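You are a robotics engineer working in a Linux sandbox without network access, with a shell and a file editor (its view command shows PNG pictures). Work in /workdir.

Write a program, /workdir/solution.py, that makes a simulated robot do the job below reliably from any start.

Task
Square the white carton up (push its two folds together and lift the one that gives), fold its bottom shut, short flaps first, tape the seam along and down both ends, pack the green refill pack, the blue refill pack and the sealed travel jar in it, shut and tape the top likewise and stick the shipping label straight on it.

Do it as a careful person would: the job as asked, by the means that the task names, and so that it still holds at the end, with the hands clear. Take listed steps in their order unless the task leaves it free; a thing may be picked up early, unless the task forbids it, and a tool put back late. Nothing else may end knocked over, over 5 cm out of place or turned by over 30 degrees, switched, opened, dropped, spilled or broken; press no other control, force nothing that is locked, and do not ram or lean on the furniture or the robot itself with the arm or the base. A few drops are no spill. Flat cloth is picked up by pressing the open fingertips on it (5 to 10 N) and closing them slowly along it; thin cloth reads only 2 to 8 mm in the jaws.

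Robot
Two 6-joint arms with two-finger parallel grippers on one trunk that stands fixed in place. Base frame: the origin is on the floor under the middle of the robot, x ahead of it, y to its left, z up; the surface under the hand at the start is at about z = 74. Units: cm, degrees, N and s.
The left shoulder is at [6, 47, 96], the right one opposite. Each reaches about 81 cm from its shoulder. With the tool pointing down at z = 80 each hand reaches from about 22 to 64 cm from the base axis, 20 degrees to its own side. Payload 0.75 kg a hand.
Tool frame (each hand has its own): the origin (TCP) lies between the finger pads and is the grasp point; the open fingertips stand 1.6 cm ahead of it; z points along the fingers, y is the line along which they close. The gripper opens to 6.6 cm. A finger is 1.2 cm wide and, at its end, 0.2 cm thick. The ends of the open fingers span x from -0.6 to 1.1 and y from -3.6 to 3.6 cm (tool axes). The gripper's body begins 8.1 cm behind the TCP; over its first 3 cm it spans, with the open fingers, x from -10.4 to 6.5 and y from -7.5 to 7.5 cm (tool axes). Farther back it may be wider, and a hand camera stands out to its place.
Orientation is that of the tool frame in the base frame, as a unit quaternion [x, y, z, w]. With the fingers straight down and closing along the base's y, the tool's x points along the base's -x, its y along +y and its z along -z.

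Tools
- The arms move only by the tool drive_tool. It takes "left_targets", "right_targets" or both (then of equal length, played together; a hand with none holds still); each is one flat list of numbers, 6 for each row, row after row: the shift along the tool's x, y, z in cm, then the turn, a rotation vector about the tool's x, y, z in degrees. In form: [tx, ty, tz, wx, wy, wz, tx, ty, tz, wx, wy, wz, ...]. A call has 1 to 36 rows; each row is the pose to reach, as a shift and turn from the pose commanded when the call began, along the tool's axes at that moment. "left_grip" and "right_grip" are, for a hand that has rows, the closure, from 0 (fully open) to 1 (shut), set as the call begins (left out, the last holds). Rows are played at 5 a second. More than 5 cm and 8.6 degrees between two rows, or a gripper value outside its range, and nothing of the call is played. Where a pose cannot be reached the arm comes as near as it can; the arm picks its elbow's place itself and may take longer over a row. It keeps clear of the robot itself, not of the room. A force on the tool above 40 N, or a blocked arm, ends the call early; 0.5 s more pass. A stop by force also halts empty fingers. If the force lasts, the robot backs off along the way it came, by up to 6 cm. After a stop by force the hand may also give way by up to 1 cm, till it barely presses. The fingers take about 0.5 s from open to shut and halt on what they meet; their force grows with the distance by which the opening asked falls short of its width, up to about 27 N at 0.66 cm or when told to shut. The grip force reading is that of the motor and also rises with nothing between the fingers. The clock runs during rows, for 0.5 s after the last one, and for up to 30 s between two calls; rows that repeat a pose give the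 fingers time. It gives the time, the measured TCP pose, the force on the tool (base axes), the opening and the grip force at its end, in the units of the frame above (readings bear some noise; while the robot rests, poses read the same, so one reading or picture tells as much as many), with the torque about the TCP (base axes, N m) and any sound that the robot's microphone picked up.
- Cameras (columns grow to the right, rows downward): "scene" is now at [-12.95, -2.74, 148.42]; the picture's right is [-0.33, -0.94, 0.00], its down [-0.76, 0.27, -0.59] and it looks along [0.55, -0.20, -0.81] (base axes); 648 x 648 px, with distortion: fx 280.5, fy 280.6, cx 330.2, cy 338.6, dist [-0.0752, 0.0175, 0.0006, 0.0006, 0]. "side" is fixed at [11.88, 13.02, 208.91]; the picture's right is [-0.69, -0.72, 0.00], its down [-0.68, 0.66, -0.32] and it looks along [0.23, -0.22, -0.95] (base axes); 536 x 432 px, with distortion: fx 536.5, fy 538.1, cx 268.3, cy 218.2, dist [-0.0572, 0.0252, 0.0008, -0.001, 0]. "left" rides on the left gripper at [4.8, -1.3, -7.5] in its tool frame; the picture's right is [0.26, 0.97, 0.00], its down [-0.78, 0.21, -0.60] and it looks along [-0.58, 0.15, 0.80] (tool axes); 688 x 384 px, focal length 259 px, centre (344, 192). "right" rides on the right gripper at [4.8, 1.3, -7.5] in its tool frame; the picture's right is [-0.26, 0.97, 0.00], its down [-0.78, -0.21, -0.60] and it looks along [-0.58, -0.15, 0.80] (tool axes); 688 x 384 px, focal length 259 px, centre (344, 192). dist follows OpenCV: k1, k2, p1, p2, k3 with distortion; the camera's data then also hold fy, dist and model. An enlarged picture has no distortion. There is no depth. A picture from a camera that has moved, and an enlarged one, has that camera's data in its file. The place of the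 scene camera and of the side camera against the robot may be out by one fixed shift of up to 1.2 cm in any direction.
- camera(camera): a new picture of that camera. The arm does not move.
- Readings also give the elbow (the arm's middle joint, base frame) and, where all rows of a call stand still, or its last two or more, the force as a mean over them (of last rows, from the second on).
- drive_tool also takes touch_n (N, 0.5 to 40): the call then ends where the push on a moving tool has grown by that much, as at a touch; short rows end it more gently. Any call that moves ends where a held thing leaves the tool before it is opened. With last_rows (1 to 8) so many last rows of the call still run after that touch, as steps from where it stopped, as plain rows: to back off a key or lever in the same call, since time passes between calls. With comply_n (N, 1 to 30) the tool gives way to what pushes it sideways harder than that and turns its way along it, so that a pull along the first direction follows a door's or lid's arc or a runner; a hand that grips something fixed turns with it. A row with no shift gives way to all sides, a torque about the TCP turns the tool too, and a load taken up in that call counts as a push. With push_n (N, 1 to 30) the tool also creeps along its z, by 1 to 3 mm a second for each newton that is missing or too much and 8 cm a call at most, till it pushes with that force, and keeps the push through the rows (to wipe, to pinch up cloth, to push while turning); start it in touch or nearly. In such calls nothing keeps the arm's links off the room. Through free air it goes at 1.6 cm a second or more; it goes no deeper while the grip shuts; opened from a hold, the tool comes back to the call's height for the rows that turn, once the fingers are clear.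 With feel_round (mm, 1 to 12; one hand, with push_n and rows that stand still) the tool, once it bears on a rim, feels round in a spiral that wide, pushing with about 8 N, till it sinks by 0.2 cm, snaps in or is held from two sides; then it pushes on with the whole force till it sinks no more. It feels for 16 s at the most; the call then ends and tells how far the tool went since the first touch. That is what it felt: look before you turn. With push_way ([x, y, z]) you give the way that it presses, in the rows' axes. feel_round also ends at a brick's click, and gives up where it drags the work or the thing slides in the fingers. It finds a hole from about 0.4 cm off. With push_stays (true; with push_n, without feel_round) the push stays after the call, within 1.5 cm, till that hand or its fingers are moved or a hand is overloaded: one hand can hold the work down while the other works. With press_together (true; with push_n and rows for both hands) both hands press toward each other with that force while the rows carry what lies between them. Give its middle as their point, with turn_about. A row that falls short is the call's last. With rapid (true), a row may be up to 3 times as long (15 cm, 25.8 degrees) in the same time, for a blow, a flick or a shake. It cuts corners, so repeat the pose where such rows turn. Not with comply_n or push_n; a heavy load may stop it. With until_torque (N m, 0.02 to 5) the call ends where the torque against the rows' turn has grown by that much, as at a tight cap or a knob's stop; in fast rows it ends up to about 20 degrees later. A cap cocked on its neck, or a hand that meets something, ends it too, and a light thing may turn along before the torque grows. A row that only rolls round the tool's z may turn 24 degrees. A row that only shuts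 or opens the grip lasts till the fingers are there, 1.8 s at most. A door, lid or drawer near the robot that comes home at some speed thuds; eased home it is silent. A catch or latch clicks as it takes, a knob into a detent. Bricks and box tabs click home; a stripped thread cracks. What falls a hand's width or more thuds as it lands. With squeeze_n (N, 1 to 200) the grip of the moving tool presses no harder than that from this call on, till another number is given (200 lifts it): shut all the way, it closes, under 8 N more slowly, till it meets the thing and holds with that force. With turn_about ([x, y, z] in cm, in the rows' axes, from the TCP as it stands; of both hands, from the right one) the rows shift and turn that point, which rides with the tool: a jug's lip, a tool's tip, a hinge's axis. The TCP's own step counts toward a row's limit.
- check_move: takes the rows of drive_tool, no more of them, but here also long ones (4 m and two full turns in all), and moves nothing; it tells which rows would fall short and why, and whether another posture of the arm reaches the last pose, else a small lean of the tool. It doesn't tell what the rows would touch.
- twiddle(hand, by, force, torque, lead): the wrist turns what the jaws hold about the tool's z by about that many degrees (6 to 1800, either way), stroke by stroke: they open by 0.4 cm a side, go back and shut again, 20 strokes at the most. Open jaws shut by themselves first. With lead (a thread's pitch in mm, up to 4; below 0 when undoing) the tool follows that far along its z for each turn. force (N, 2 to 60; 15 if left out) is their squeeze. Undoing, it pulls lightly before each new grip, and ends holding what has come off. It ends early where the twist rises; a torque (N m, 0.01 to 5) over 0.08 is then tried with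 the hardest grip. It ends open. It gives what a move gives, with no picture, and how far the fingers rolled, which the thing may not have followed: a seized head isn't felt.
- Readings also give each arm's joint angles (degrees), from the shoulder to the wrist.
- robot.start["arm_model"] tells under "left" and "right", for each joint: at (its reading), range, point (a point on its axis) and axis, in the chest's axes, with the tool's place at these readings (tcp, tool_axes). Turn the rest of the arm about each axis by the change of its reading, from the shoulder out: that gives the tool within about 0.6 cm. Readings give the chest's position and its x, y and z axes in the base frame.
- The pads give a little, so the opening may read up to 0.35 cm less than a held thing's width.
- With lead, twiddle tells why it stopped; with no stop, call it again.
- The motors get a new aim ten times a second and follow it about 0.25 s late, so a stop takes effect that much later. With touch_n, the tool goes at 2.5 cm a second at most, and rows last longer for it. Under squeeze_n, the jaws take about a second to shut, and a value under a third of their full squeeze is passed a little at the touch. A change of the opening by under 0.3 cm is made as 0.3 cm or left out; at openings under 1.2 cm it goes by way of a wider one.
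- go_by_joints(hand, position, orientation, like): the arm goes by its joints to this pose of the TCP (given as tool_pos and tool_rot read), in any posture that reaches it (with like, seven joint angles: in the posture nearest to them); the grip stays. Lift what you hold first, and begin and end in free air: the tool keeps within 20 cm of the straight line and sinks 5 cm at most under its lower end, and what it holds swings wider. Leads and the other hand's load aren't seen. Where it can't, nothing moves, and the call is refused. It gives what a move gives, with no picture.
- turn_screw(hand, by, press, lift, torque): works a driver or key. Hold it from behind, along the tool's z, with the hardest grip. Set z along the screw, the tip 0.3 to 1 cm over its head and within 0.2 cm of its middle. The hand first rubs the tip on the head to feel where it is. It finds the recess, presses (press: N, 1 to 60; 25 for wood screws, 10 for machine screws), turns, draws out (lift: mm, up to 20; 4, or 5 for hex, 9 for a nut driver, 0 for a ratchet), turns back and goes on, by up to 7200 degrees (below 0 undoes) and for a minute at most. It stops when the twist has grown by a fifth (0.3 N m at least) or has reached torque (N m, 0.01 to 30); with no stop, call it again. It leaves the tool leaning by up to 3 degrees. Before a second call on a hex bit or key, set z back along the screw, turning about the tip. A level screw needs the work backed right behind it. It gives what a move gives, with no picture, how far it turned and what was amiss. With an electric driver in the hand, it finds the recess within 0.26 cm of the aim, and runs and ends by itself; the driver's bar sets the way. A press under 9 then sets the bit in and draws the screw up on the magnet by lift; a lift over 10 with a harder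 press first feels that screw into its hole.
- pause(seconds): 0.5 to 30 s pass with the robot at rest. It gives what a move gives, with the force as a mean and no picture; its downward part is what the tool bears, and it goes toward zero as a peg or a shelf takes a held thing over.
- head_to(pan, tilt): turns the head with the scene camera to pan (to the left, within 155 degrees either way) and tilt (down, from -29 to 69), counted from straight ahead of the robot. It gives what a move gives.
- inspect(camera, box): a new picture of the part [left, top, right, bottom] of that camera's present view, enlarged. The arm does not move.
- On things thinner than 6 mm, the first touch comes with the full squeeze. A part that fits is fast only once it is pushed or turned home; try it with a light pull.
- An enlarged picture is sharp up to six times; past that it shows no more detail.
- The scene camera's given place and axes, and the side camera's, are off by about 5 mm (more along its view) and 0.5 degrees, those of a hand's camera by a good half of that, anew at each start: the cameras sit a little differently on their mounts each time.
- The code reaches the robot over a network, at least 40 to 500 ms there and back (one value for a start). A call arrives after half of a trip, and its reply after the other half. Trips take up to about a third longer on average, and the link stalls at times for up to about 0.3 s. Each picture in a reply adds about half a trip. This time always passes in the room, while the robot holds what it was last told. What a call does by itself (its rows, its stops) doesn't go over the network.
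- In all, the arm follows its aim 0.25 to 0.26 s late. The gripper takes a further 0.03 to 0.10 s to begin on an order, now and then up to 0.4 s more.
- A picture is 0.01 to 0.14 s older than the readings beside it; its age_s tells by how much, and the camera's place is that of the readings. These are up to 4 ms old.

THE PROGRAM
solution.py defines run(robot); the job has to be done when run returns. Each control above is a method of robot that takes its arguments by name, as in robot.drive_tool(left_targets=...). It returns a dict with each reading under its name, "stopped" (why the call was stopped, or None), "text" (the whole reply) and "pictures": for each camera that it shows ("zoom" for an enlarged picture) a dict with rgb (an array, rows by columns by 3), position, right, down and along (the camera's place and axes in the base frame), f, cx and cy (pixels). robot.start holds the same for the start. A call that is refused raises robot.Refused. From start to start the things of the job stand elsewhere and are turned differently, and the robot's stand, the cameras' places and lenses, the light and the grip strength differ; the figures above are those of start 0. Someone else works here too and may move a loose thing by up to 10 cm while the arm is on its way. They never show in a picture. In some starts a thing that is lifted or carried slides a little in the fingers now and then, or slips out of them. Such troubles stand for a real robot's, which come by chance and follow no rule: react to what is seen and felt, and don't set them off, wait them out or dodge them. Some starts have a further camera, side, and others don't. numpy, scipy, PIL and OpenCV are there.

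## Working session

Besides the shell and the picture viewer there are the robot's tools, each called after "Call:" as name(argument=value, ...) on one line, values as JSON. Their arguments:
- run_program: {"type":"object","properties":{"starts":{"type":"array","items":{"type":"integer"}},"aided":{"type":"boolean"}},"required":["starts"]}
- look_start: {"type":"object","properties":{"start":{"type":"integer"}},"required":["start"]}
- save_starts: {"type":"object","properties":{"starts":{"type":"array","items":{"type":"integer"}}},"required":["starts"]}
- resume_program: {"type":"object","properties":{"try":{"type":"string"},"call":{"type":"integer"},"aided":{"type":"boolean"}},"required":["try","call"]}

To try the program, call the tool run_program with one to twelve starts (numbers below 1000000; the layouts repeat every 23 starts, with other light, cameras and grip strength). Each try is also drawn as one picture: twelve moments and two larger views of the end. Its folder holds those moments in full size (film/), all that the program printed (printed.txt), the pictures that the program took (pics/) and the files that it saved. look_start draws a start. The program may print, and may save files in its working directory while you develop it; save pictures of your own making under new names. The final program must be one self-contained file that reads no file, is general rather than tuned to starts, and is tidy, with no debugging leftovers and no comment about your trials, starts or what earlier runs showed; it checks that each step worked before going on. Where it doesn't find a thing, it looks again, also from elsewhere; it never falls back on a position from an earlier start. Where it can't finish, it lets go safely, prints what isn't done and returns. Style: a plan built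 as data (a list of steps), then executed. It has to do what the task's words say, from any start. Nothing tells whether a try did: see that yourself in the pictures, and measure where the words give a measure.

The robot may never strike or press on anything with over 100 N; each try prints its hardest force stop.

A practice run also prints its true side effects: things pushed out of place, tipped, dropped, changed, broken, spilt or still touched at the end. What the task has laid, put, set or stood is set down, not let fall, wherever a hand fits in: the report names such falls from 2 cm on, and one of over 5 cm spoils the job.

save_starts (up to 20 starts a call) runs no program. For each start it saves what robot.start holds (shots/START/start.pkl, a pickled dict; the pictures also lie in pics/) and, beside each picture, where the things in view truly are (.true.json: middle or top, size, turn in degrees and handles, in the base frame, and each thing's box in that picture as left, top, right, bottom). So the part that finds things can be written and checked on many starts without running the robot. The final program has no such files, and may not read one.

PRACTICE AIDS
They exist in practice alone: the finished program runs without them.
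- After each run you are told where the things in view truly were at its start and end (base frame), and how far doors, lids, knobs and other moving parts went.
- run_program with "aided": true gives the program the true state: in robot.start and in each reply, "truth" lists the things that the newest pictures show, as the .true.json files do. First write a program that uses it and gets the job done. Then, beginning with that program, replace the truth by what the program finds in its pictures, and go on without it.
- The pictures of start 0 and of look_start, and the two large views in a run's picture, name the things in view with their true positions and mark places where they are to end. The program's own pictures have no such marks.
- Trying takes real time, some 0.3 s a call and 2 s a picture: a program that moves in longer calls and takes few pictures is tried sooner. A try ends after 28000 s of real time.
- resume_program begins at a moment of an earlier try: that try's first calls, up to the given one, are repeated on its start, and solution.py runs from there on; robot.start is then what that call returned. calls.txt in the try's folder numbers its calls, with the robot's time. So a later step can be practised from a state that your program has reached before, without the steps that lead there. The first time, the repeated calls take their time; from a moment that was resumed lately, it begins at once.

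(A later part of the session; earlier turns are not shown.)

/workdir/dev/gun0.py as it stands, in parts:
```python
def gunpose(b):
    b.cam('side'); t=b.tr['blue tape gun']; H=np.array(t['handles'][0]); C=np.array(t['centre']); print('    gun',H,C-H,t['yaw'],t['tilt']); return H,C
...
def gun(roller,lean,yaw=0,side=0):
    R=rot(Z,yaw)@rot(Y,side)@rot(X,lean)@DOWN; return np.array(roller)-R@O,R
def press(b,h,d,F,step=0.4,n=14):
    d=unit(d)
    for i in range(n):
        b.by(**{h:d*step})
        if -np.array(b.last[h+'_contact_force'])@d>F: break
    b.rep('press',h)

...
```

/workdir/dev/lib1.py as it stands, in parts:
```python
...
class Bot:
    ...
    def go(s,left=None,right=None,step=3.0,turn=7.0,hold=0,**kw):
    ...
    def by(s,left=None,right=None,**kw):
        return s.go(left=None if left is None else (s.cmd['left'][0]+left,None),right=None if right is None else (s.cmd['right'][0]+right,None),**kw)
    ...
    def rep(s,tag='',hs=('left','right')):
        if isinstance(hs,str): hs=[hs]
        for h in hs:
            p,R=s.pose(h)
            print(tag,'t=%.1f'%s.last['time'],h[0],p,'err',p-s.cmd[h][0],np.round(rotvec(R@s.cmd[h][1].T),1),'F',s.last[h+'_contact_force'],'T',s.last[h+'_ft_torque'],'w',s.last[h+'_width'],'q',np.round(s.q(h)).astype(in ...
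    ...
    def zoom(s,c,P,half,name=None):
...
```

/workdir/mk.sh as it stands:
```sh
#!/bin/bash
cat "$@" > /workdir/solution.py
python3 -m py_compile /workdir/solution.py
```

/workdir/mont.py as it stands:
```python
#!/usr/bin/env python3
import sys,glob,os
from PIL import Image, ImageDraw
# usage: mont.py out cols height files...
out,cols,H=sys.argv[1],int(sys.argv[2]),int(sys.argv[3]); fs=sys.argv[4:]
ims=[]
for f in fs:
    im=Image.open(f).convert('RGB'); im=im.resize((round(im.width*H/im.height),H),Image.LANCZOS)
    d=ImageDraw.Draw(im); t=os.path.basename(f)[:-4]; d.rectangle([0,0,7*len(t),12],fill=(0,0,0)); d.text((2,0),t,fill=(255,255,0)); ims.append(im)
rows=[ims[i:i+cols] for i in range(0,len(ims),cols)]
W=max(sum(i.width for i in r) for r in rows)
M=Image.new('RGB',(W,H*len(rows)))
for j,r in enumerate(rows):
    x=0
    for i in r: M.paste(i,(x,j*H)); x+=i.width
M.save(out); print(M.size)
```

Call:
run_program(starts=[8], aided=true)

```text
start 8: the program ran to its end; ended at 62 s after 43 calls; force stops 0; side effects: none; picture: runs/014_start8/film.png
truly, at the start (base frame, cm): refill pack middle [28.0, 1.1, 76.0], turned -72.0 degrees; white carton inside top [43.6, -16.0, 81.8], turned -83.0 degrees; refill pack middle [37.4, 7.6, 76.0], turned -89.0 degrees; sealed travel jar middle [37.5, 25.2, 79.1], turned -176.0 degrees; shipping label middle [47.3, 14.7, 81.5], turned -108.0 degrees; label feeder middle [49.8, 13.9, 77.7], turned -108.0 degrees; white carton left bottom flap middle [39.2, -13.0, 74.8], turned to 0.0 degrees (shut 90.0, open 0.0); white carton front bottom flap middle [39.2, -16.6, 74.2], turned to 0.0 degrees (shut 90.0, open 0.0); white carton left wall middle [48.6, -11.9, 74.8], turned to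 2.0 degrees (shut 90.0, open 0.0); white carton back bottom flap middle [41.0, -31.5, 75.1], turned to 0.0 degrees (shut 90.0, open 0.0)
truly, at the end (base frame, cm): white carton middle [47.7, -16.5, 74.2], turned -91.0 degrees; refill pack middle [28.0, 1.1, 76.0], turned -72.0 degrees; white carton inside top [42.3, -16.3, 81.8], turned -91.0 degrees; refill pack middle [37.4, 7.6, 76.0], turned -89.0 degrees; sealed travel jar middle [37.5, 25.2, 79.1], turned -176.0 degrees; shipping label middle [47.3, 14.7, 81.5], turned -108.0 degrees; white carton left wall middle [47.9, -11.2, 79.2], turned to 38.4 degrees (shut 90.0, open 0.0); white carton left bottom flap middle [38.4, -11.0, 79.2], turned to 0.0 degrees (shut 90.0, open 0.0); white carton left top flap middle [57.4, -11.5, 79.2], turned to 0.0 degrees (shut 90.0, open 0.0); white carton back top flap middle [57.3, -28.4, 83.9], turned to 0.0 degrees (shut 90.0, open 0.0); white carton back wall middle [47.4, -28.2, 83.9], turned to 141.6 degrees (shut 90.0, open 0.0); label feeder middle [49.8, 13.9, 77.7], turned -108.0 degrees; white carton front bottom flap middle [37.9, -16.2, 74.2], turned to 0.6 degrees (shut 90.0, open 0.0); white carton front top flap middle [57.6, -16.7, 74.2], turned to 0.2 degrees (shut 90.0, open 0.0); white carton back bottom flap middle [37.6, -28.0, 83.9], turned to 0.0 degrees (shut 90.0, open 0.0); white carton right bottom flap middle [37.8, -33.2, 78.9], turned to -0.0 degrees (shut 90.0, open 0.0)
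truly, parts that move: white carton left bottom flap turns from 90 (shut) to 0 (open) degrees: 0 at the start, 0 to 0 on the way, 0 at the end; white carton front bottom flap turns from 90 (shut) to 0 (open) degrees: 0 at the start, 0 to 0.6 on the way, 0.6 at the end; white carton left wall turns from 90 (shut) to 0 (open) degrees: 2 at the start, 2 to 87.4 on the way, 38.4 at the end; white carton back bottom flap turns from 90 (shut) to 0 (open) degrees: 0 at the start, 0 to 0 on the way, 0 at the end; white carton back wall turns from 90 (shut) to 0 (open) degrees: 178 at the start, 92.6 to 178 on the way, 141.6 at the end; white carton back top flap turns from 90 (shut) to 0 (open) degrees: 0 at the start, 0 to 0 on the way, 0 at the end; white carton left top flap turns from 90 (shut) to 0 (open) degrees: 0 at the start, 0 to 0 on the way, 0 at the end; white carton front top flap turns from 90 (shut) to 0 (open) degrees: 0 at the start, 0 to 0.2 on the way, 0.2 at the end
[ 49.02 -15.38  74.  ] [ 0.12 -0.99  0.  ] [ 0.99  0.12 -0.  ]
seek left [0.49 0.67 0.29 0.02]
seek t=14.6 l [47.62 -1.91 75.68] err [ 0.23 -0.11  0.93] [-0.2 -0.1  0.3] F [-13.0, 15.7, 10.8] T [0.3, 0.42, -0.23] w 6.6 q [ 45  62  49  20  50 -48]
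seek right [0.54 0.52 0.47 0.36 0.04]
seek t=20.6 r [ 52.37 -43.4   75.02] err [-0.05  0.32  0.72] [ 0.9  0.4 -0.8] F [-11.4, -1.8, 16.7] T [-0.11, 0.53, 0.04] w 6.6 q [  -4   44   88   25   55 -116]
74.20990754074136 73.51649180674254
     babf=0 batf=0 baw=178 frbf=0 frtf=0 lebf=0 letf=0 lew=2 ribf=0 [([49.0, -15.4, 74.2], -83.0, 0)]
push t=23.5 l [47.68 -3.77 75.77] err [0.05 0.01 0.11] [-0.  -0.1  0.2] F [-15.3, 17.5, 3.1] T [-0.25, -0.12, 0.15] w 6.6 q [ 46  67  39  18  55 -45]
push t=23.5 r [ 52.44 -43.19  75.03] err [ 0.34 -2.15  0.01] [ 0.5 -0.2 -2. ] F [4.9, -9.5, 10.1] T [-0.05, 0.61, 0.22] w 6.6 q [  -4   43   89   25   54 -115]
     babf=0 batf=0 baw=178 frbf=0 frtf=0 lebf=0 letf=0 lew=2 ribf=0 [([49.3, -15.2, 74.2], -85.0, 0)]
arc t=26.5 r [ 51.41 -41.1   76.47] err [-0.64 -0.45 -1.45] [ 0.4  1.6 -0. ] F [1.8, -2.0, -7.5] T [-0.25, -0.35, 0.0] w 6.59 q [  -3   42   89   29   58 -117]
     babf=0 batf=0 baw=178 frbf=0 frtf=0 lebf=0 letf=0 lew=2 ribf=0 [([49.2, -15.1, 74.6], -85.0, 2)]
arc t=30.4 r [ 51.64 -39.8   82.72] err [-0.07 -1.96 -1.22] [-0.1  0.7 -1.5] F [2.1, -6.6, -5.1] T [-0.18, -0.3, -0.06] w 6.58 q [  -5   37   89   38   68 -120]
     batf=0 baw=178 frbf=0 frtf=0 lebf=0 letf=0 lew=2 ribf=0 [([49.4, -14.5, 76.8], -84.0, 13)]
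arc t=33.7 r [ 52.17 -38.01  86.17] err [ 0.9  -3.86 -0.79] [-0.2 -0.3 -3.8] F [4.5, -13.2, -0.3] T [-0.16, -0.23, 0.04] w 6.57 q [  -6   35   88   46   72 -120]
     babf=0 batf=0 baw=169 frbf=0 frtf=0 lebf=0 letf=0 lew=10 ribf=0 [([49.8, -14.0, 77.3], -84.0, 16)]
     babf=0 batf=0 baw=125 frbf=0 frtf=0 lebf=0 letf=0 lew=54 ribf=0 ritf=0 riw=54 [([48.5, -15.2, 75.6], -89.0, 5)]
arc t=41.1 r [ 50.74 -27.77  88.61] err [ 0.31 -0.65 -0.  ] [ 0.3  0.1 -0.9] F [4.3, -2.5, 2.8] T [-0.07, 0.08, 0.13] w 6.59 q [   3   35   90   60   73 -122]
     batf=0 baw=93 frbf=0 frtf=0 lebf=0 letf=0 lew=86 ribf=0 ritf=0 riw=86 [([48.6, -15.2, 75.6], -89.0, 4)]
     babf=0 batf=0 baw=141 frbf=0 frtf=0 lebf=0 letf=0 lew=38 ribf=0 ritf=0 riw=38 [([47.7, -16.5, 74.2], -91.0, 0)]
     babf=0 batf=0 baw=141 frbf=0 frtf=0 lebf=0 letf=0 lew=38 ribf=0 ritf=0 riw=38 [([47.7, -16.5, 74.2], -91.0, 0)]
```

```bash
cd /workdir; D=runs/014_start8; ./mont.py tmp/m.png 4 420 $D/v0[2-9]*.png
```

```text
(1680, 840)
```

View /workdir/tmp/m.png

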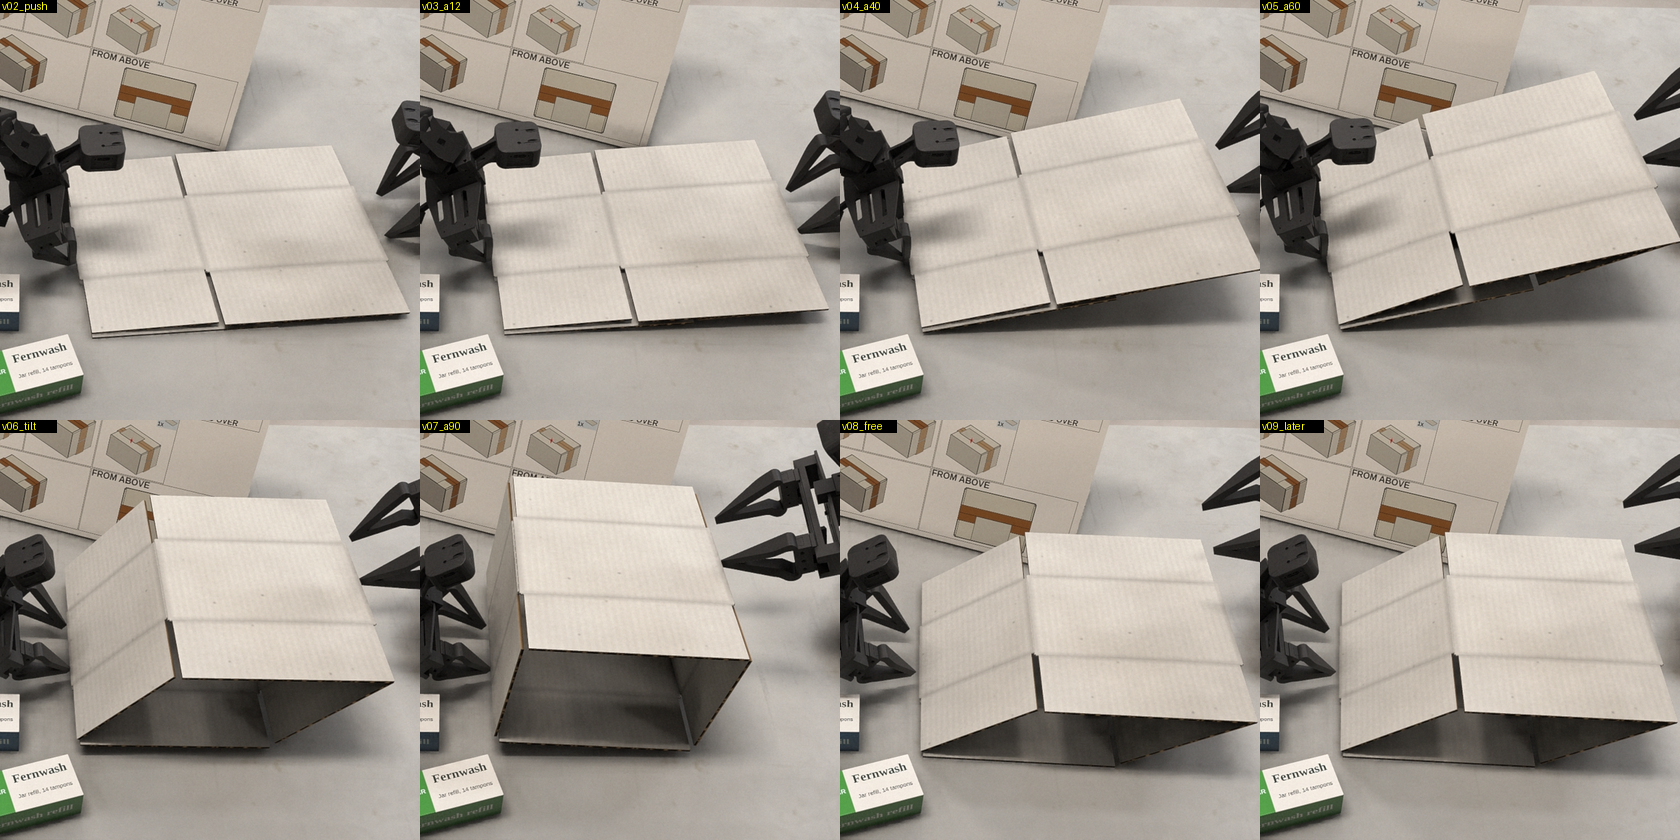

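```bash
cd /workdir; cat > dev/e5.py <<'E'
def run(robot):
    b=Bot(robot)
    side=-3
    c=[38,-22,79]
    for x,y,l,n in ((40,-12,30,8),(30,-19,30,10),(40,-22,55,10),(40,-24,0,8),(36,-27,-25,8),(40,-20,78,8)):
        b.go(right=gun([x,y,81],l,0,side),step=2)
        H,C=gunpose(b)
        side+=np.degrees((C-H)[0]/8.5)*0.7
        b.go(right=gun([x,y,78.5],l,0,side),step=2)
        press(b,'right',-Z,9 if l<50 else 4,n=16)
        b.by(right=[0,-n,0],step=0.7); b.rep('pull','right'); b.zoom('scene',c,15,'pull')
        b.by(right=[0,0,5],step=0.7)
E
./mk.sh dev/lib1.py dev/gun0.py dev/e5.py
```

```text
(no output)
```

Call:
resume_program(try="010_start12", call=24, aided=true)

```text
start 12: the program ran to its end; ended at 135 s after 69 calls; force stops 2, the hardest at 59 N; side effects: order box left is still touched; order gun is still touched; picture: runs/015_start12/film.png
truly, at the start (base frame, cm): white carton middle [40.0, -12.5, 74.2], turned -90.0 degrees; refill pack middle [26.2, 9.2, 76.0], turned 78.0 degrees; white carton inside top [34.5, -12.5, 81.8], turned -90.0 degrees; refill pack middle [37.0, 10.0, 76.0], turned -93.0 degrees; sealed travel jar middle [27.2, 27.3, 79.1], turned 106.0 degrees; shipping label middle [50.0, 14.0, 81.5], turned -90.0 degrees; white carton left bottom flap middle [30.5, -9.0, 74.8], turned to 0.0 degrees (shut 90.0, open 0.0); white carton left wall middle [40.0, -9.0, 74.8], turned to 2.0 degrees (shut 90.0, open 0.0); white carton front bottom flap middle [30.1, -12.5, 74.2], turned to 0.0 degrees (shut 90.0, open 0.0); white carton left top flap middle [49.5, -9.0, 74.8], turned to 0.0 degrees (shut 90.0, open 0.0); white carton front top flap middle [49.9, -12.5, 74.2], turned to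 0.0 degrees (shut 90.0, open 0.0); white carton back bottom flap middle [30.1, -27.5, 75.1], turned to 0.0 degrees (shut 90.0, open 0.0); white carton back wall middle [40.0, -27.5, 75.1], turned to 178.0 degrees (shut 90.0, open 0.0); white carton back top flap middle [49.9, -27.5, 75.1], turned to 0.0 degrees (shut 90.0, open 0.0); label feeder middle [52.6, 14.0, 77.7], turned -90.0 degrees
truly, at the end (base frame, cm): white carton middle [39.9, -5.2, 74.2], turned -88.0 degrees; refill pack middle [25.9, 11.2, 76.0], turned 82.0 degrees; white carton inside top [34.4, -5.4, 81.8], turned -88.0 degrees; refill pack middle [37.1, 11.5, 76.0], turned -88.0 degrees; sealed travel jar middle [27.2, 27.3, 79.1], turned 106.0 degrees; shipping label middle [50.0, 14.0, 81.5], turned -90.0 degrees; white carton left wall middle [39.8, -1.7, 74.8], turned to 2.0 degrees (shut 90.0, open 0.0); white carton left top flap middle [49.3, -1.5, 74.8], turned to 0.0 degrees (shut 90.0, open 0.0); white carton front top flap middle [49.8, -5.0, 74.2], turned to 0.0 degrees (shut 90.0, open 0.0); white carton left bottom flap middle [30.3, -2.0, 74.8], turned to -0.2 degrees (shut 90.0, open 0.0); white carton front bottom flap middle [30.0, -5.5, 74.2], turned to 0.1 degrees (shut 90.0, open 0.0); blue tape gun middle [38.4, -35.5, 94.0], turned 105.0 degrees; white carton back wall middle [40.3, -20.2, 75.1], turned to 178.0 degrees (shut 90.0, open 0.0); white carton back top flap middle [50.2, -19.9, 75.1], turned to 0.0 degrees (shut 90.0, open 0.0); white carton back bottom flap middle [30.4, -20.5, 75.1], turned to 0.3 degrees (shut 90.0, open 0.0); label feeder middle [52.6, 14.0, 77.7], turned -90.0 degrees
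truly, parts that move: white carton left bottom flap turns from 90 (shut) to 0 (open) degrees: 0 at the start, -0.2 to 0.5 on the way, -0.2 at the end; white carton left wall turns from 90 (shut) to 0 (open) degrees: 2 at the start, 2 to 2 on the way, 2 at the end; white carton front bottom flap turns from 90 (shut) to 0 (open) degrees: 0 at the start, 0 to 0.1 on the way, 0.1 at the end; white carton left top flap turns from 90 (shut) to 0 (open) degrees: 0 at the start, 0 to 0 on the way, 0 at the end; white carton front top flap turns from 90 (shut) to 0 (open) degrees: 0 at the start, 0 to 0 on the way, 0 at the end; white carton back bottom flap turns from 90 (shut) to 0 (open) degrees: 0 at the start, 0 to 0.6 on the way, 0.3 at the end; white carton back wall turns from 90 (shut) to 0 (open) degrees: 178 at the start, 178 to 178 on the way, 178 at the end; white carton back top flap turns from 90 (shut) to 0 (open) degrees: 0 at the start, 0 to 0 on the way, 0 at the end
ull t=51.2 r [ 39.   -27.57  99.04] err [-0.03  0.71  1.01] [ 1.4 -1.5 -0.5] F [9.6, 4.9, 2.1] T [0.49, -0.27, -0.14] w 2.28 q [ 16  -2 112  34  61   1]
    gun [ 29.7 -26.4 101.3] [ 0.1  5.8 -7.5] 87.0 88
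press t=64.5 r [ 29.39 -26.9   99.72] err [0.18 0.38 1.69] [ 1.8 -2.7 -0.8] F [0.1, -2.6, 14.3] T [0.13, 0.37, 0.19] w 2.18 q [ 24 -20 128  32  57   9]
pull t=68.2 r [ 29.36 -36.6   98.91] err [0.15 0.68 0.88] [ 1.8 -1.8 -0.6] F [6.7, 2.6, 3.6] T [0.62, -0.33, -0.22] w 2.28 q [  0 -23 133  34  70 -13]
    gun [ 39.1 -37.1  96.2] [-0.4  8.5 -4.5] 92.0 89
press t=79.1 r [ 38.99 -38.3   94.44] err [0.12 0.48 1.19] [ 1.5 -1.6 -0.2] F [1.6, -0.3, 5.8] T [0.45, 0.21, 0.3] w 2.16 q [-14   8 123  58  76 -46]
pull t=82.9 r [ 38.73 -47.96  93.92] err [-0.14  0.82  0.67] [ 1.9 -1.2 -0.4] F [-6.8, 6.2, 1.2] T [0.21, -0.09, -0.3] w 2.18 q [-29  14 115  50  86 -52]
    gun [ 39.  -20.  103.1] [ 0.7  1.5 -9.4] -22.0 86
press t=96.5 r [ 39.69 -19.62 101.43] err [-0.05  0.58  1.78] [ 1.4 -2.3  0. ] F [6.4, 7.6, 13.8] T [-0.54, 0.36, 0.0] w 2.21 q [40 13 82 -1 82 40]
pull t=99.7 r [ 39.64 -27.78 100.79] err [-0.1   0.42  1.14] [ 0.6 -1.9  0.3] F [8.1, 6.5, 9.0] T [-0.78, 0.19, 0.03] w 2.28 q [30  4 95 -1 78 30]
    gun [ 36.4 -13.8  99.6] [ 0.1 -2.6 -9.2] -90.0 89
press t=116.9 r [ 35.99 -13.44  95.74] err [0.05 0.33 1.87] [ 0.4 -2.1  1. ] F [1.4, 4.6, 12.1] T [-1.71, 0.45, -0.1] w 2.33 q [ 55  33  65 -16 101  54]
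pull t=120.1 r [ 36.   -21.4   94.75] err [0.06 0.37 0.88] [-0.4 -1.6  0.9] F [7.2, 11.0, 7.0] T [-1.64, 0.35, -0.14] w 2.45 q [ 49  21  86 -18  91  51]
TEXT ['stops so far: 1, the hardest at 59 N', 'stopped in row 9 (right hand): the force on the tool passed its limit at 59 N (the readings are from after the stop); the commanded pose is now the measured one']
    gun [ 39.3 -32.   97.6] [ 0.  -0.1 -9.5] -88.0 90
TEXT ['stops so far: 2, the hardest at 59 N', 'stopped in row 3 (right hand): the force on the tool passed its limit at 53 N (the readings are from after the stop); the commanded pose is now the measured one']
TEXT ['stops so far: 2, the hardest at 59 N']
press t=129.0 r [ 40.91 -34.29  99.83] err [ 0.08 -0.26  0.45] [-0.3 -0.2 -0.1] F [0.6, -4.4, 15.1] T [-1.46, 0.03, 0.12] w 4.2 q [  2  -5 116  40  61 -22]
TEXT ['stops so far: 2, the hardest at 59 N']
pull t=132.2 r [ 40.11 -41.33  98.69] err [-0.72  0.7  -0.69] [ 0.3  2.6 -0.1] F [-4.3, 2.0, -2.5] T [-0.11, -0.3, -0.23] w 2.26 q [-11  -4 117  40  70 -32]
TEXT ['stops so far: 2, the hardest at 59 N']
```

```bash
cd /workdir; D=runs/015_start12; ./mont.py tmp/m.png 3 460 $D/v0[1-6]*.png
```

```text
(1380, 920)
```

View /workdir/tmp/m.png

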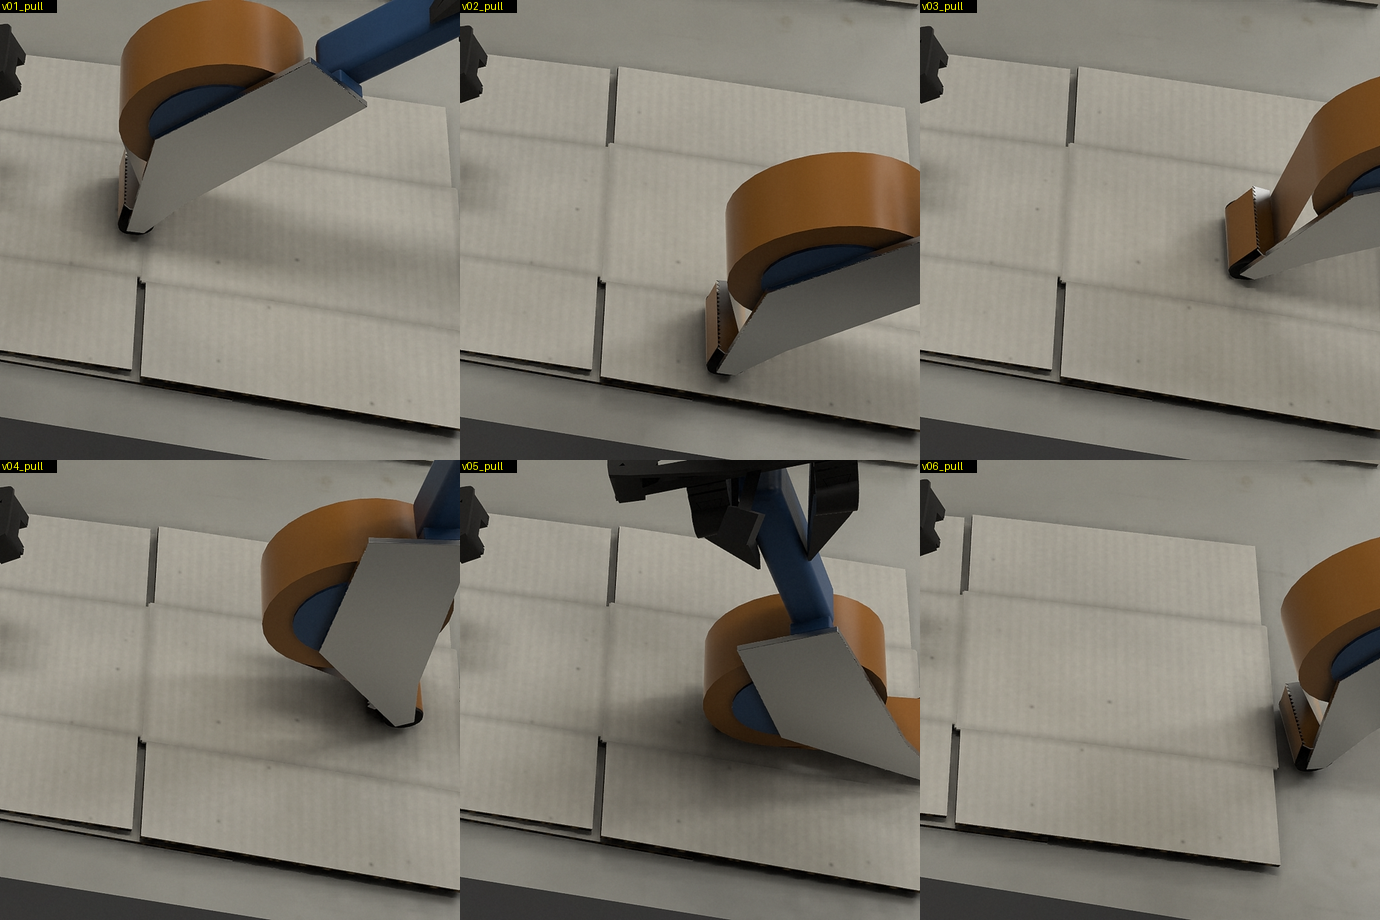

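```bash
cd /workdir && ls && ls dev runs && cat mk.sh && cat dev/lib1.py
```

```text
__pycache__
dev
mk.sh
mont.py
pics
runs
shots
solution.py
start0
tmp
dev:
e1.py
e2.py
e3.py
e4.py
e5.py
e6.py
gun0.py
kin.py
lib0.py
lib1.py
viz.py

runs:
003_start0
004_start0
005_start0
006_start0
007_start0
008_start0
009_start0
010_start12
011_start12
012_start8
013_start8
014_start8
015_start12
#!/bin/bash
cat "$@" > /workdir/solution.py
python3 -m py_compile /workdir/solution.py
import numpy as np
from scipy.spatial.transform import Rotation as Rot
np.set_printoptions(precision=2, suppress=True, linewidth=160)
X,Y,Z=np.eye(3)
def unit(v):
    v=np.asarray(v,float); return v/np.linalg.norm(v)
def frame(z,y):
    z=unit(z); y=np.asarray(y,float); y=unit(y-z*(y@z)); return np.column_stack([np.cross(y,z),y,z])
def rot(axis,deg):
    x,y,z=unit(axis); a=np.radians(deg); K=np.array([[0,-z,y],[z,0,-x],[-y,x,0]])
    return np.eye(3)+np.sin(a)*K+(1-np.cos(a))*K@K
def rotvec(R): return np.degrees(Rot.from_matrix(R).as_rotvec())
DOWN=frame(-Z,Y)
SH={'left':np.array([6,47,96.]),'right':np.array([6,-47,96.])}
SG={'left':np.array([-1,1,1,-1,1,-1.]),'right':np.ones(6)}
LO=np.array([-175,-104,2,-175,-105,-175.]); HI=np.array([175,70,178,175,126,175.])
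UP,FORE,HAND,BEND=30.594,30.0,19.97,11.31
TOOL=frame(X,Y)
def chain(h,q):
    q=np.array(q,float)*SG[h]
    R=rot(Z,q[0]); e=SH[h]+R@rot(Y,q[1]+BEND)@Z*UP
    R=R@rot(Y,q[1]+q[2]-90); w=e+R@X*FORE
    R=R@rot(X,q[3])@rot(Y,q[4])@rot(X,q[5])
    return e,w,w+R@X*HAND,R@TOOL
def fk(h,q): return chain(h,q)[2:]
def ik(h,p,R):
    w=np.array(p,float)-R[:,2]*HAND-SH[h]
    r=np.hypot(w[0],w[1]); d=np.hypot(r,w[2]); c=(d*d-UP*UP-FORE*FORE)/(2*UP*FORE)
    if abs(c)>1: return []
    g=np.arccos(c); q0=np.degrees(np.arctan2(w[1],w[0]))
    q1=np.degrees(np.arctan2(r,w[2])-np.arctan2(FORE*np.sin(g),UP+FORE*np.cos(g)))-BEND
    q2=np.degrees(g)+BEND
    M=(rot(Z,q0)@rot(Y,q1+q2-90)).T@R@TOOL.T
    out=[]
    for s in(1,-1):
        q4=s*np.degrees(np.arccos(np.clip(M[0,0],-1,1)))
        q3=np.degrees(np.arctan2(s*M[1,0],-s*M[2,0])); q5=np.degrees(np.arctan2(s*M[0,1],s*M[0,2]))
        out.append(np.array([q0,q1,q2,q3,q4,q5])*SG[h])
    return out
def margin(q): return min((q-LO).min(),(HI-q).min())
import cv2, time
from PIL import Image
def project(p,P):
    P=np.asarray(P,float)-p['position']
    a=P@p['right']/(P@p['along']); b=P@p['down']/(P@p['along'])
    if 'dist' in p:
        k1,k2,p1,p2,k3=p['dist']; r2=a*a+b*b; g=1+k1*r2+k2*r2*r2
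        a,b=a*g+2*p1*a*b+p2*(r2+2*a*a), b*g+p1*(r2+2*b*b)+2*p2*a*b
    return np.stack([p['f']*a+p['cx'],p.get('fy',p['f'])*b+p['cy']],-1)
def V(*a): return np.array(a,float)
class Bot:
    def __init__(s,robot):
        s.r=robot; s.last=robot.start; s.cmd={h:s.pose(h) for h in('left','right')}; s.cams=dict(robot.start['pictures']); s.tr={}; s.note(robot.start); s.k=0
    def note(s,r):
        for t in r.get('truth',[]) or []: s.tr[t['name'].replace('white carton ','')]=dict(t,time=r.get('time',s.last['time']))
    def pose(s,h): return np.array(s.last[h+'_tool_pos']),Rot.from_quat(s.last[h+'_tool_rot']).as_matrix()
    def q(s,h): return np.delete(s.last[h+'_joint angles'],2)
    def rows(s,h,path):
        p0,R0=s.cmd[h]
        return [float(x) for p,R in path for x in (*(R0.T@(p-p0)),*rotvec(R0.T@R))]
    def play(s,paths,lg=None,rg=None,**kw):
        N=max(len(p) for p in paths.values())
        paths={h:p+[p[-1]]*(N-len(p)) for h,p in paths.items()}
        for h in paths:
            q=s.q(h)
            for i,(p,R) in enumerate(paths[h]):
                c=ik(h,p,R)
                if not c: print('!! unreachable',h,i,p); break
                q=min(c,key=lambda k:np.abs(k-q).sum())
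                if margin(q)<0: print('!! limit',h,i,q); break
        for a in range(0,N,36):
            args=dict(kw)
            for h in paths: args[h+'_targets']=s.rows(h,paths[h][a:a+36])
            if lg is not None: args['left_grip']=lg
            if rg is not None: args['right_grip']=rg
            s.last=s.r.drive_tool(**args); s.note(s.last)
            extra=[l for l in s.last['text'].split('\n') if not l.startswith(('time','left_','right_','left joints','right joints','chest','head'))]
            if extra: print('TEXT',extra)
            if s.last['stopped'] or 'out of reach' in s.last['text']:
                for h in paths: s.cmd[h]=s.pose(h)
                break
            for h in paths: s.cmd[h]=paths[h][a:a+36][-1]
        return s.last
    def go(s,left=None,right=None,step=3.0,turn=7.0,hold=0,**kw):
        way={h:w for h,w in(('left',left),('right',right)) if w is not None}
        for h in way:
            if isinstance(way[h],tuple): way[h]=[way[h]]
        n=len(next(iter(way.values()))); paths={h:[] for h in way}; cur={h:s.cmd[h] for h in way}
        for i in range(n):
            tg={h:(np.array(way[h][i][0],float) if way[h][i][0] is not None else cur[h][0], way[h][i][1] if way[h][i][1] is not None else cur[h][1]) for h in way}
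            k=max(1,*[int(np.ceil(max(np.linalg.norm(tg[h][0]-cur[h][0])/step,np.linalg.norm(rotvec(cur[h][1].T@tg[h][1]))/turn))) for h in way])
            for h in way:
                w=rotvec(cur[h][1].T@tg[h][1])
                for j in range(1,k+1):
                    paths[h].append((cur[h][0]+(tg[h][0]-cur[h][0])*j/k, cur[h][1]@Rot.from_rotvec(np.radians(w)*j/k).as_matrix()))
                cur[h]=tg[h]
        for h in way: paths[h]+= [paths[h][-1]]*hold
        return s.play(paths,**kw)
    def by(s,left=None,right=None,**kw):
        return s.go(left=None if left is None else (s.cmd['left'][0]+left,None),right=None if right is None else (s.cmd['right'][0]+right,None),**kw)
    def grip(s,h,g,**kw): return s.go(**{h:(None,None),h[0]+'g':g},hold=4,**kw)
    def rep(s,tag='',hs=('left','right')):
        if isinstance(hs,str): hs=[hs]
        for h in hs:
            p,R=s.pose(h)
            print(tag,'t=%.1f'%s.last['time'],h[0],p,'err',p-s.cmd[h][0],np.round(rotvec(R@s.cmd[h][1].T),1),'F',s.last[h+'_contact_force'],'T',s.last[h+'_ft_torque'],'w',s.last[h+'_width'],'q',np.round(s.q(h)).astype(int))
    def save(s,p,name):
        import json
        s.k+=1; n='v%02d_%s'%(s.k,name); Image.fromarray(p['rgb']).save(n+'.png')
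        json.dump({k:(v.tolist() if hasattr(v,'tolist') else v) for k,v in p.items() if k!='rgb'},open(n+'.json','w'))
    def cam(s,c,name=None):
        r=s.r.camera(camera=c); s.note(r); s.cams[c]=r['pictures'][c]
        if name: s.save(s.cams[c],name)
        return s.cams[c]
    def zoom(s,c,P,half,name=None):
        p=s.cam(c) if c in('left','right') or c not in s.cams else s.cams[c]
        u,v=project(p,P); d=(np.array(P)-p['position'])@p['along']; h=p['f']*half/d
        H,W=p['rgb'].shape[:2]; hw=h*W/H
        u=np.clip(u,hw,W-hw); v=np.clip(v,h,H-h)
        r=s.r.inspect(camera=c,box=[int(max(0,u-hw)),int(max(0,v-h)),int(min(W,u+hw)),int(min(H,v+h))]); s.note(r)
        z=r['pictures']['zoom']
        if name: s.save(z,name)
        return z
    def show(s,*names):
        for n in names:
            t=s.tr.get(n)
            if t: print('    ',n,{k:v for k,v in t.items() if k in('centre','yaw','tilt','handles','now','time','size','pivot')})
    def angles(s):
        print('    ',' '.join('%s=%d'%(''.join(w[:2] if i==0 else w[0] for i,w in enumerate(n.split())),t['now']) for n,t in sorted(s.tr.items()) if 'now' in t and t['time']>=s.last['time']-0.01), [(t['centre'],t['yaw'],t['tilt']) for n,t in s.tr.items() if n=='white carton'])

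    def best(s,h,p,R,q=None,home=False):
        q=s.q(h) if q is None else q
        c=[k for k in ik(h,p,R) if margin(k)>0]
        if not c: print('!! no posture',h,p,ik(h,p,R)); raise SystemExit
        return min(c,key=lambda k:abs(k[3])+0.3*abs(k[5]) if home else np.abs(k-q).sum())
    def jpath(s,h,qs,step=3.0,turn=7.0):
        q=s.best(h,*s.cmd[h]) if abs(s.q(h)[4])>8 else s.q(h); path=[]
        for k in qs:
            S=[fk(h,q+(k-q)*t) for t in np.linspace(0,1,11)]
            n=int(np.ceil(max(1,np.abs(k-q).max()/10,*[10*max(np.linalg.norm(A[0]-B[0])/step,np.linalg.norm(rotvec(A[1].T@B[1]))/turn) for A,B in zip(S,S[1:])])))
            path+=[fk(h,q+(k-q)*j/n) for j in range(1,n+1)]; q=k
        return path
    def jgo(s,left=None,right=None,step=3.0,turn=7.0,**kw):
        return s.play({h:s.jpath(h,[s.best(h,*w,home=True)],step,turn) for h,w in(('left',left),('right',right)) if w is not None},**kw)
```

```bash
cd /workdir && cat dev/gun0.py dev/e6.py dev/e5.py dev/viz.py mont.py
```

```text
def gunpose(b):
    b.cam('side'); t=b.tr['blue tape gun']; H=np.array(t['handles'][0]); C=np.array(t['centre']); print('    gun',H,C-H,t['yaw'],t['tilt']); return H,C
def pickgun(b):
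    H,C=gunpose(b)
    a=rot(Z,b.tr['blue tape gun']['yaw'])@X; bb=np.cross(Z,a)
    def tool(p): return frame(rot(bb,p)@a,bb)
    R=tool(90); P=H
    b.go(right=(P+Z*10,R),rg=0.2)
    b.go(right=(P,R),step=1.5)
    b.grip('right',1)
    N=H+a*24-Z*2.9
    def at(th): return N+rot(bb,th)@(P-N)
    b.go(right=[(at(t)+Z*1.5-a*t/70*(H[0]-24),tool(90-t/70*25)) for t in range(10,71,10)],step=1.5)
    b.by(right=[0,0,4],step=1)
    b.go(right=(V(34,-50,104),DOWN),step=1.5,turn=4); gunpose(b)
O=V(0,-3.8,23.15)
def gun(roller,lean,yaw=0,side=0):
    R=rot(Z,yaw)@rot(Y,side)@rot(X,lean)@DOWN; return np.array(roller)-R@O,R
def press(b,h,d,F,step=0.4,n=14):
    d=unit(d)
    for i in range(n):
        b.by(**{h:d*step})
        if -np.array(b.last[h+'_contact_force'])@d>F: break
    b.rep('press',h)

def seek(b,h,d,step=0.5,n=16,back=0.0,verbose=False):
    d=unit(d); b.by(**{h:d*1.2},step=0.6); S=[b.pose(h)[0]@d]
    for i in range(n):
        b.by(**{h:d*step}); S.append(b.pose(h)[0]@d)
        if len(S)>2 and S[-1]-S[-3]<step*0.9: break
    print('seek',h,np.diff(S)); b.rep('seek',h)
    return b.pose(h)[0]
def run(robot):
    b=Bot(robot)
    b.go(left=([30,20,105],DOWN),right=([32,-45,100],DOWN))
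    b.cam('side'); b.cam('scene')
    t=b.tr['left wall']; u=unit(np.array(t['pivot'])-np.array(t['centre']))*[1,1,0]; u=unit(u); v=np.cross(Z,u)
    C=np.array(t['centre'])+u*3.5; C[2]=74; print(C,u,v)
    def hand(h,tip,tilt):
        s=1 if h=='left' else -1
        z=-Z*np.cos(np.radians(tilt))+s*u*np.sin(np.radians(tilt))
        R=frame(z,v*s); return np.array(tip)-1.6*z,R
    def look(n):
        b.zoom('scene',C+u*5+Z*6,24,n); b.cam('side'); b.angles()
    Lp=C-u*13; Rp=C+u*28
    b.jgo(left=hand('left',Lp+Z*14,25),right=hand('right',Rp+Z*14,20),lg=0,rg=0)
    b.go(left=hand('left',Lp+Z*2.5,25),right=hand('right',Rp+Z*2.5,20),step=2)
    seek(b,'left',-Z); seek(b,'right',-Z)
    zl=b.pose('left')[0][2]-1.6*np.cos(np.radians(25)); zr=b.pose('right')[0][2]-1.6*np.cos(np.radians(20))
    print(zl,zr)
    look('down')
    Lp=C-u*11.0; Lp[2]=zl+0.0; Rp=C+u*25.3; Rp[2]=zr+0.0
    b.go(left=hand('left',Lp,25),right=hand('right',Rp,20),step=0.5); b.rep('push'); look('push')
    def arc(th): 
        p=C+u*(10.5+14.6*np.cos(np.radians(th)))+Z*14.2*np.sin(np.radians(th)); p[2]+=zr-74; return p
    for ths in ([4,8,12],[20,30,40],[50,60]):
        b.go(right=[hand('right',arc(th),20+th*0.4) for th in ths],step=0.7); b.rep('arc','right'); look('a%d'%ths[-1])
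    b.go(left=hand('left',Lp+Z*2.5,52),step=1,turn=4); look('tilt')
    b.go(right=[hand('right',arc(th),20+th*0.4) for th in (70,80,90)],step=0.7); b.rep('arc','right'); look('a90')
    robot.pause(seconds=3)
    b.by(right=u*8+Z*3,step=0.7); look('free')
    robot.pause(seconds=10); look('later')
def run(robot):
    b=Bot(robot)
    side=-3
    c=[38,-22,79]
    for x,y,l,n in ((40,-12,30,8),(30,-19,30,10),(40,-22,55,10),(40,-24,0,8),(36,-27,-25,8),(40,-20,78,8)):
        b.go(right=gun([x,y,81],l,0,side),step=2)
        H,C=gunpose(b)
        side+=np.degrees((C-H)[0]/8.5)*0.7
        b.go(right=gun([x,y,78.5],l,0,side),step=2)
        press(b,'right',-Z,9 if l<50 else 4,n=16)
        b.by(right=[0,-n,0],step=0.7); b.rep('pull','right'); b.zoom('scene',c,15,'pull')
        b.by(right=[0,0,5],step=0.7)
import json, numpy as np, cv2
from PIL import Image, ImageDraw
def load(f):
    f=f[:-4] if f.endswith('.png') else f
    p=json.load(open(f+'.json'))
    for k in('position','right','down','along'): p[k]=np.array(p[k],float)
    p['rgb']=np.array(Image.open(f+'.png').convert('RGB')); return p
def project(p,P):
    P=np.asarray(P,float)-p['position']
    a=P@p['right']/(P@p['along']); b=P@p['down']/(P@p['along'])
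    if 'dist' in p:
        k1,k2,p1,p2,k3=p['dist']; r2=a*a+b*b; g=1+k1*r2+k2*r2*r2
        a,b=a*g+2*p1*a*b+p2*(r2+2*a*a), b*g+p1*(r2+2*b*b)+2*p2*a*b
    return np.stack([p['f']*a+p['cx'],p.get('fy',p['f'])*b+p['cy']],-1)
def ray(p,uv):
    uv=np.asarray(uv,float)
    d=p['along']+((uv[...,0:1]-p['cx'])/p['f'])*p['right']+((uv[...,1:2]-p['cy'])/p['f'])*p['down']
    return d/np.linalg.norm(d,axis=-1,keepdims=True)
def onz(p,uv,z):
    d=ray(p,uv); return p['position']+d*((z-p['position'][2])/d[...,2:3])
def tri(obs):
    A=np.zeros((3,3)); b=np.zeros(3)
    for p,uv in obs:
        d=ray(p,uv); M=np.eye(3)-np.outer(d,d); A+=M; b+=M@p['position']
    return np.linalg.solve(A,b)
def ortho(p,z,x0,x1,y0,y1,s,grid=0):
    xs=np.arange(x1,x0,-1/s); ys=np.arange(y1,y0,-1/s)
    X,Y=np.meshgrid(xs,ys,indexing='ij')
    uv=project(p,np.stack([X,Y,np.full_like(X,z)],-1)).astype('f4')
    im=cv2.remap(p['rgb'],uv[...,0],uv[...,1],cv2.INTER_CUBIC)
    if grid:
        for x in range(int(np.ceil(x0)),int(x1)+1):
            if x%grid==0:
                cv2.putText(im,str(x),(0,int((x1-x)*s)),0,0.4,(255,0,0),1)
                for y in range(int(np.ceil(y0)),int(y1)+1):
                    if y%grid==0:
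                        cv2.circle(im,(round((y1-y)*s),round((x1-x)*s)),1,(255,0,0),-1); cv2.putText(im,str(y),(int((y1-y)*s),10),0,0.35,(255,0,0),1)
    return im
#!/usr/bin/env python3
import sys,glob,os
from PIL import Image, ImageDraw
# usage: mont.py out cols height files...
out,cols,H=sys.argv[1],int(sys.argv[2]),int(sys.argv[3]); fs=sys.argv[4:]
ims=[]
for f in fs:
    im=Image.open(f).convert('RGB'); im=im.resize((round(im.width*H/im.height),H),Image.LANCZOS)
    d=ImageDraw.Draw(im); t=os.path.basename(f)[:-4]; d.rectangle([0,0,7*len(t),12],fill=(0,0,0)); d.text((2,0),t,fill=(255,255,0)); ims.append(im)
rows=[ims[i:i+cols] for i in range(0,len(ims),cols)]
W=max(sum(i.width for i in r) for r in rows)
M=Image.new('RGB',(W,H*len(rows)))
for j,r in enumerate(rows):
    x=0
    for i in r: M.paste(i,(x,j*H)); x+=i.width
M.save(out); print(M.size)
```

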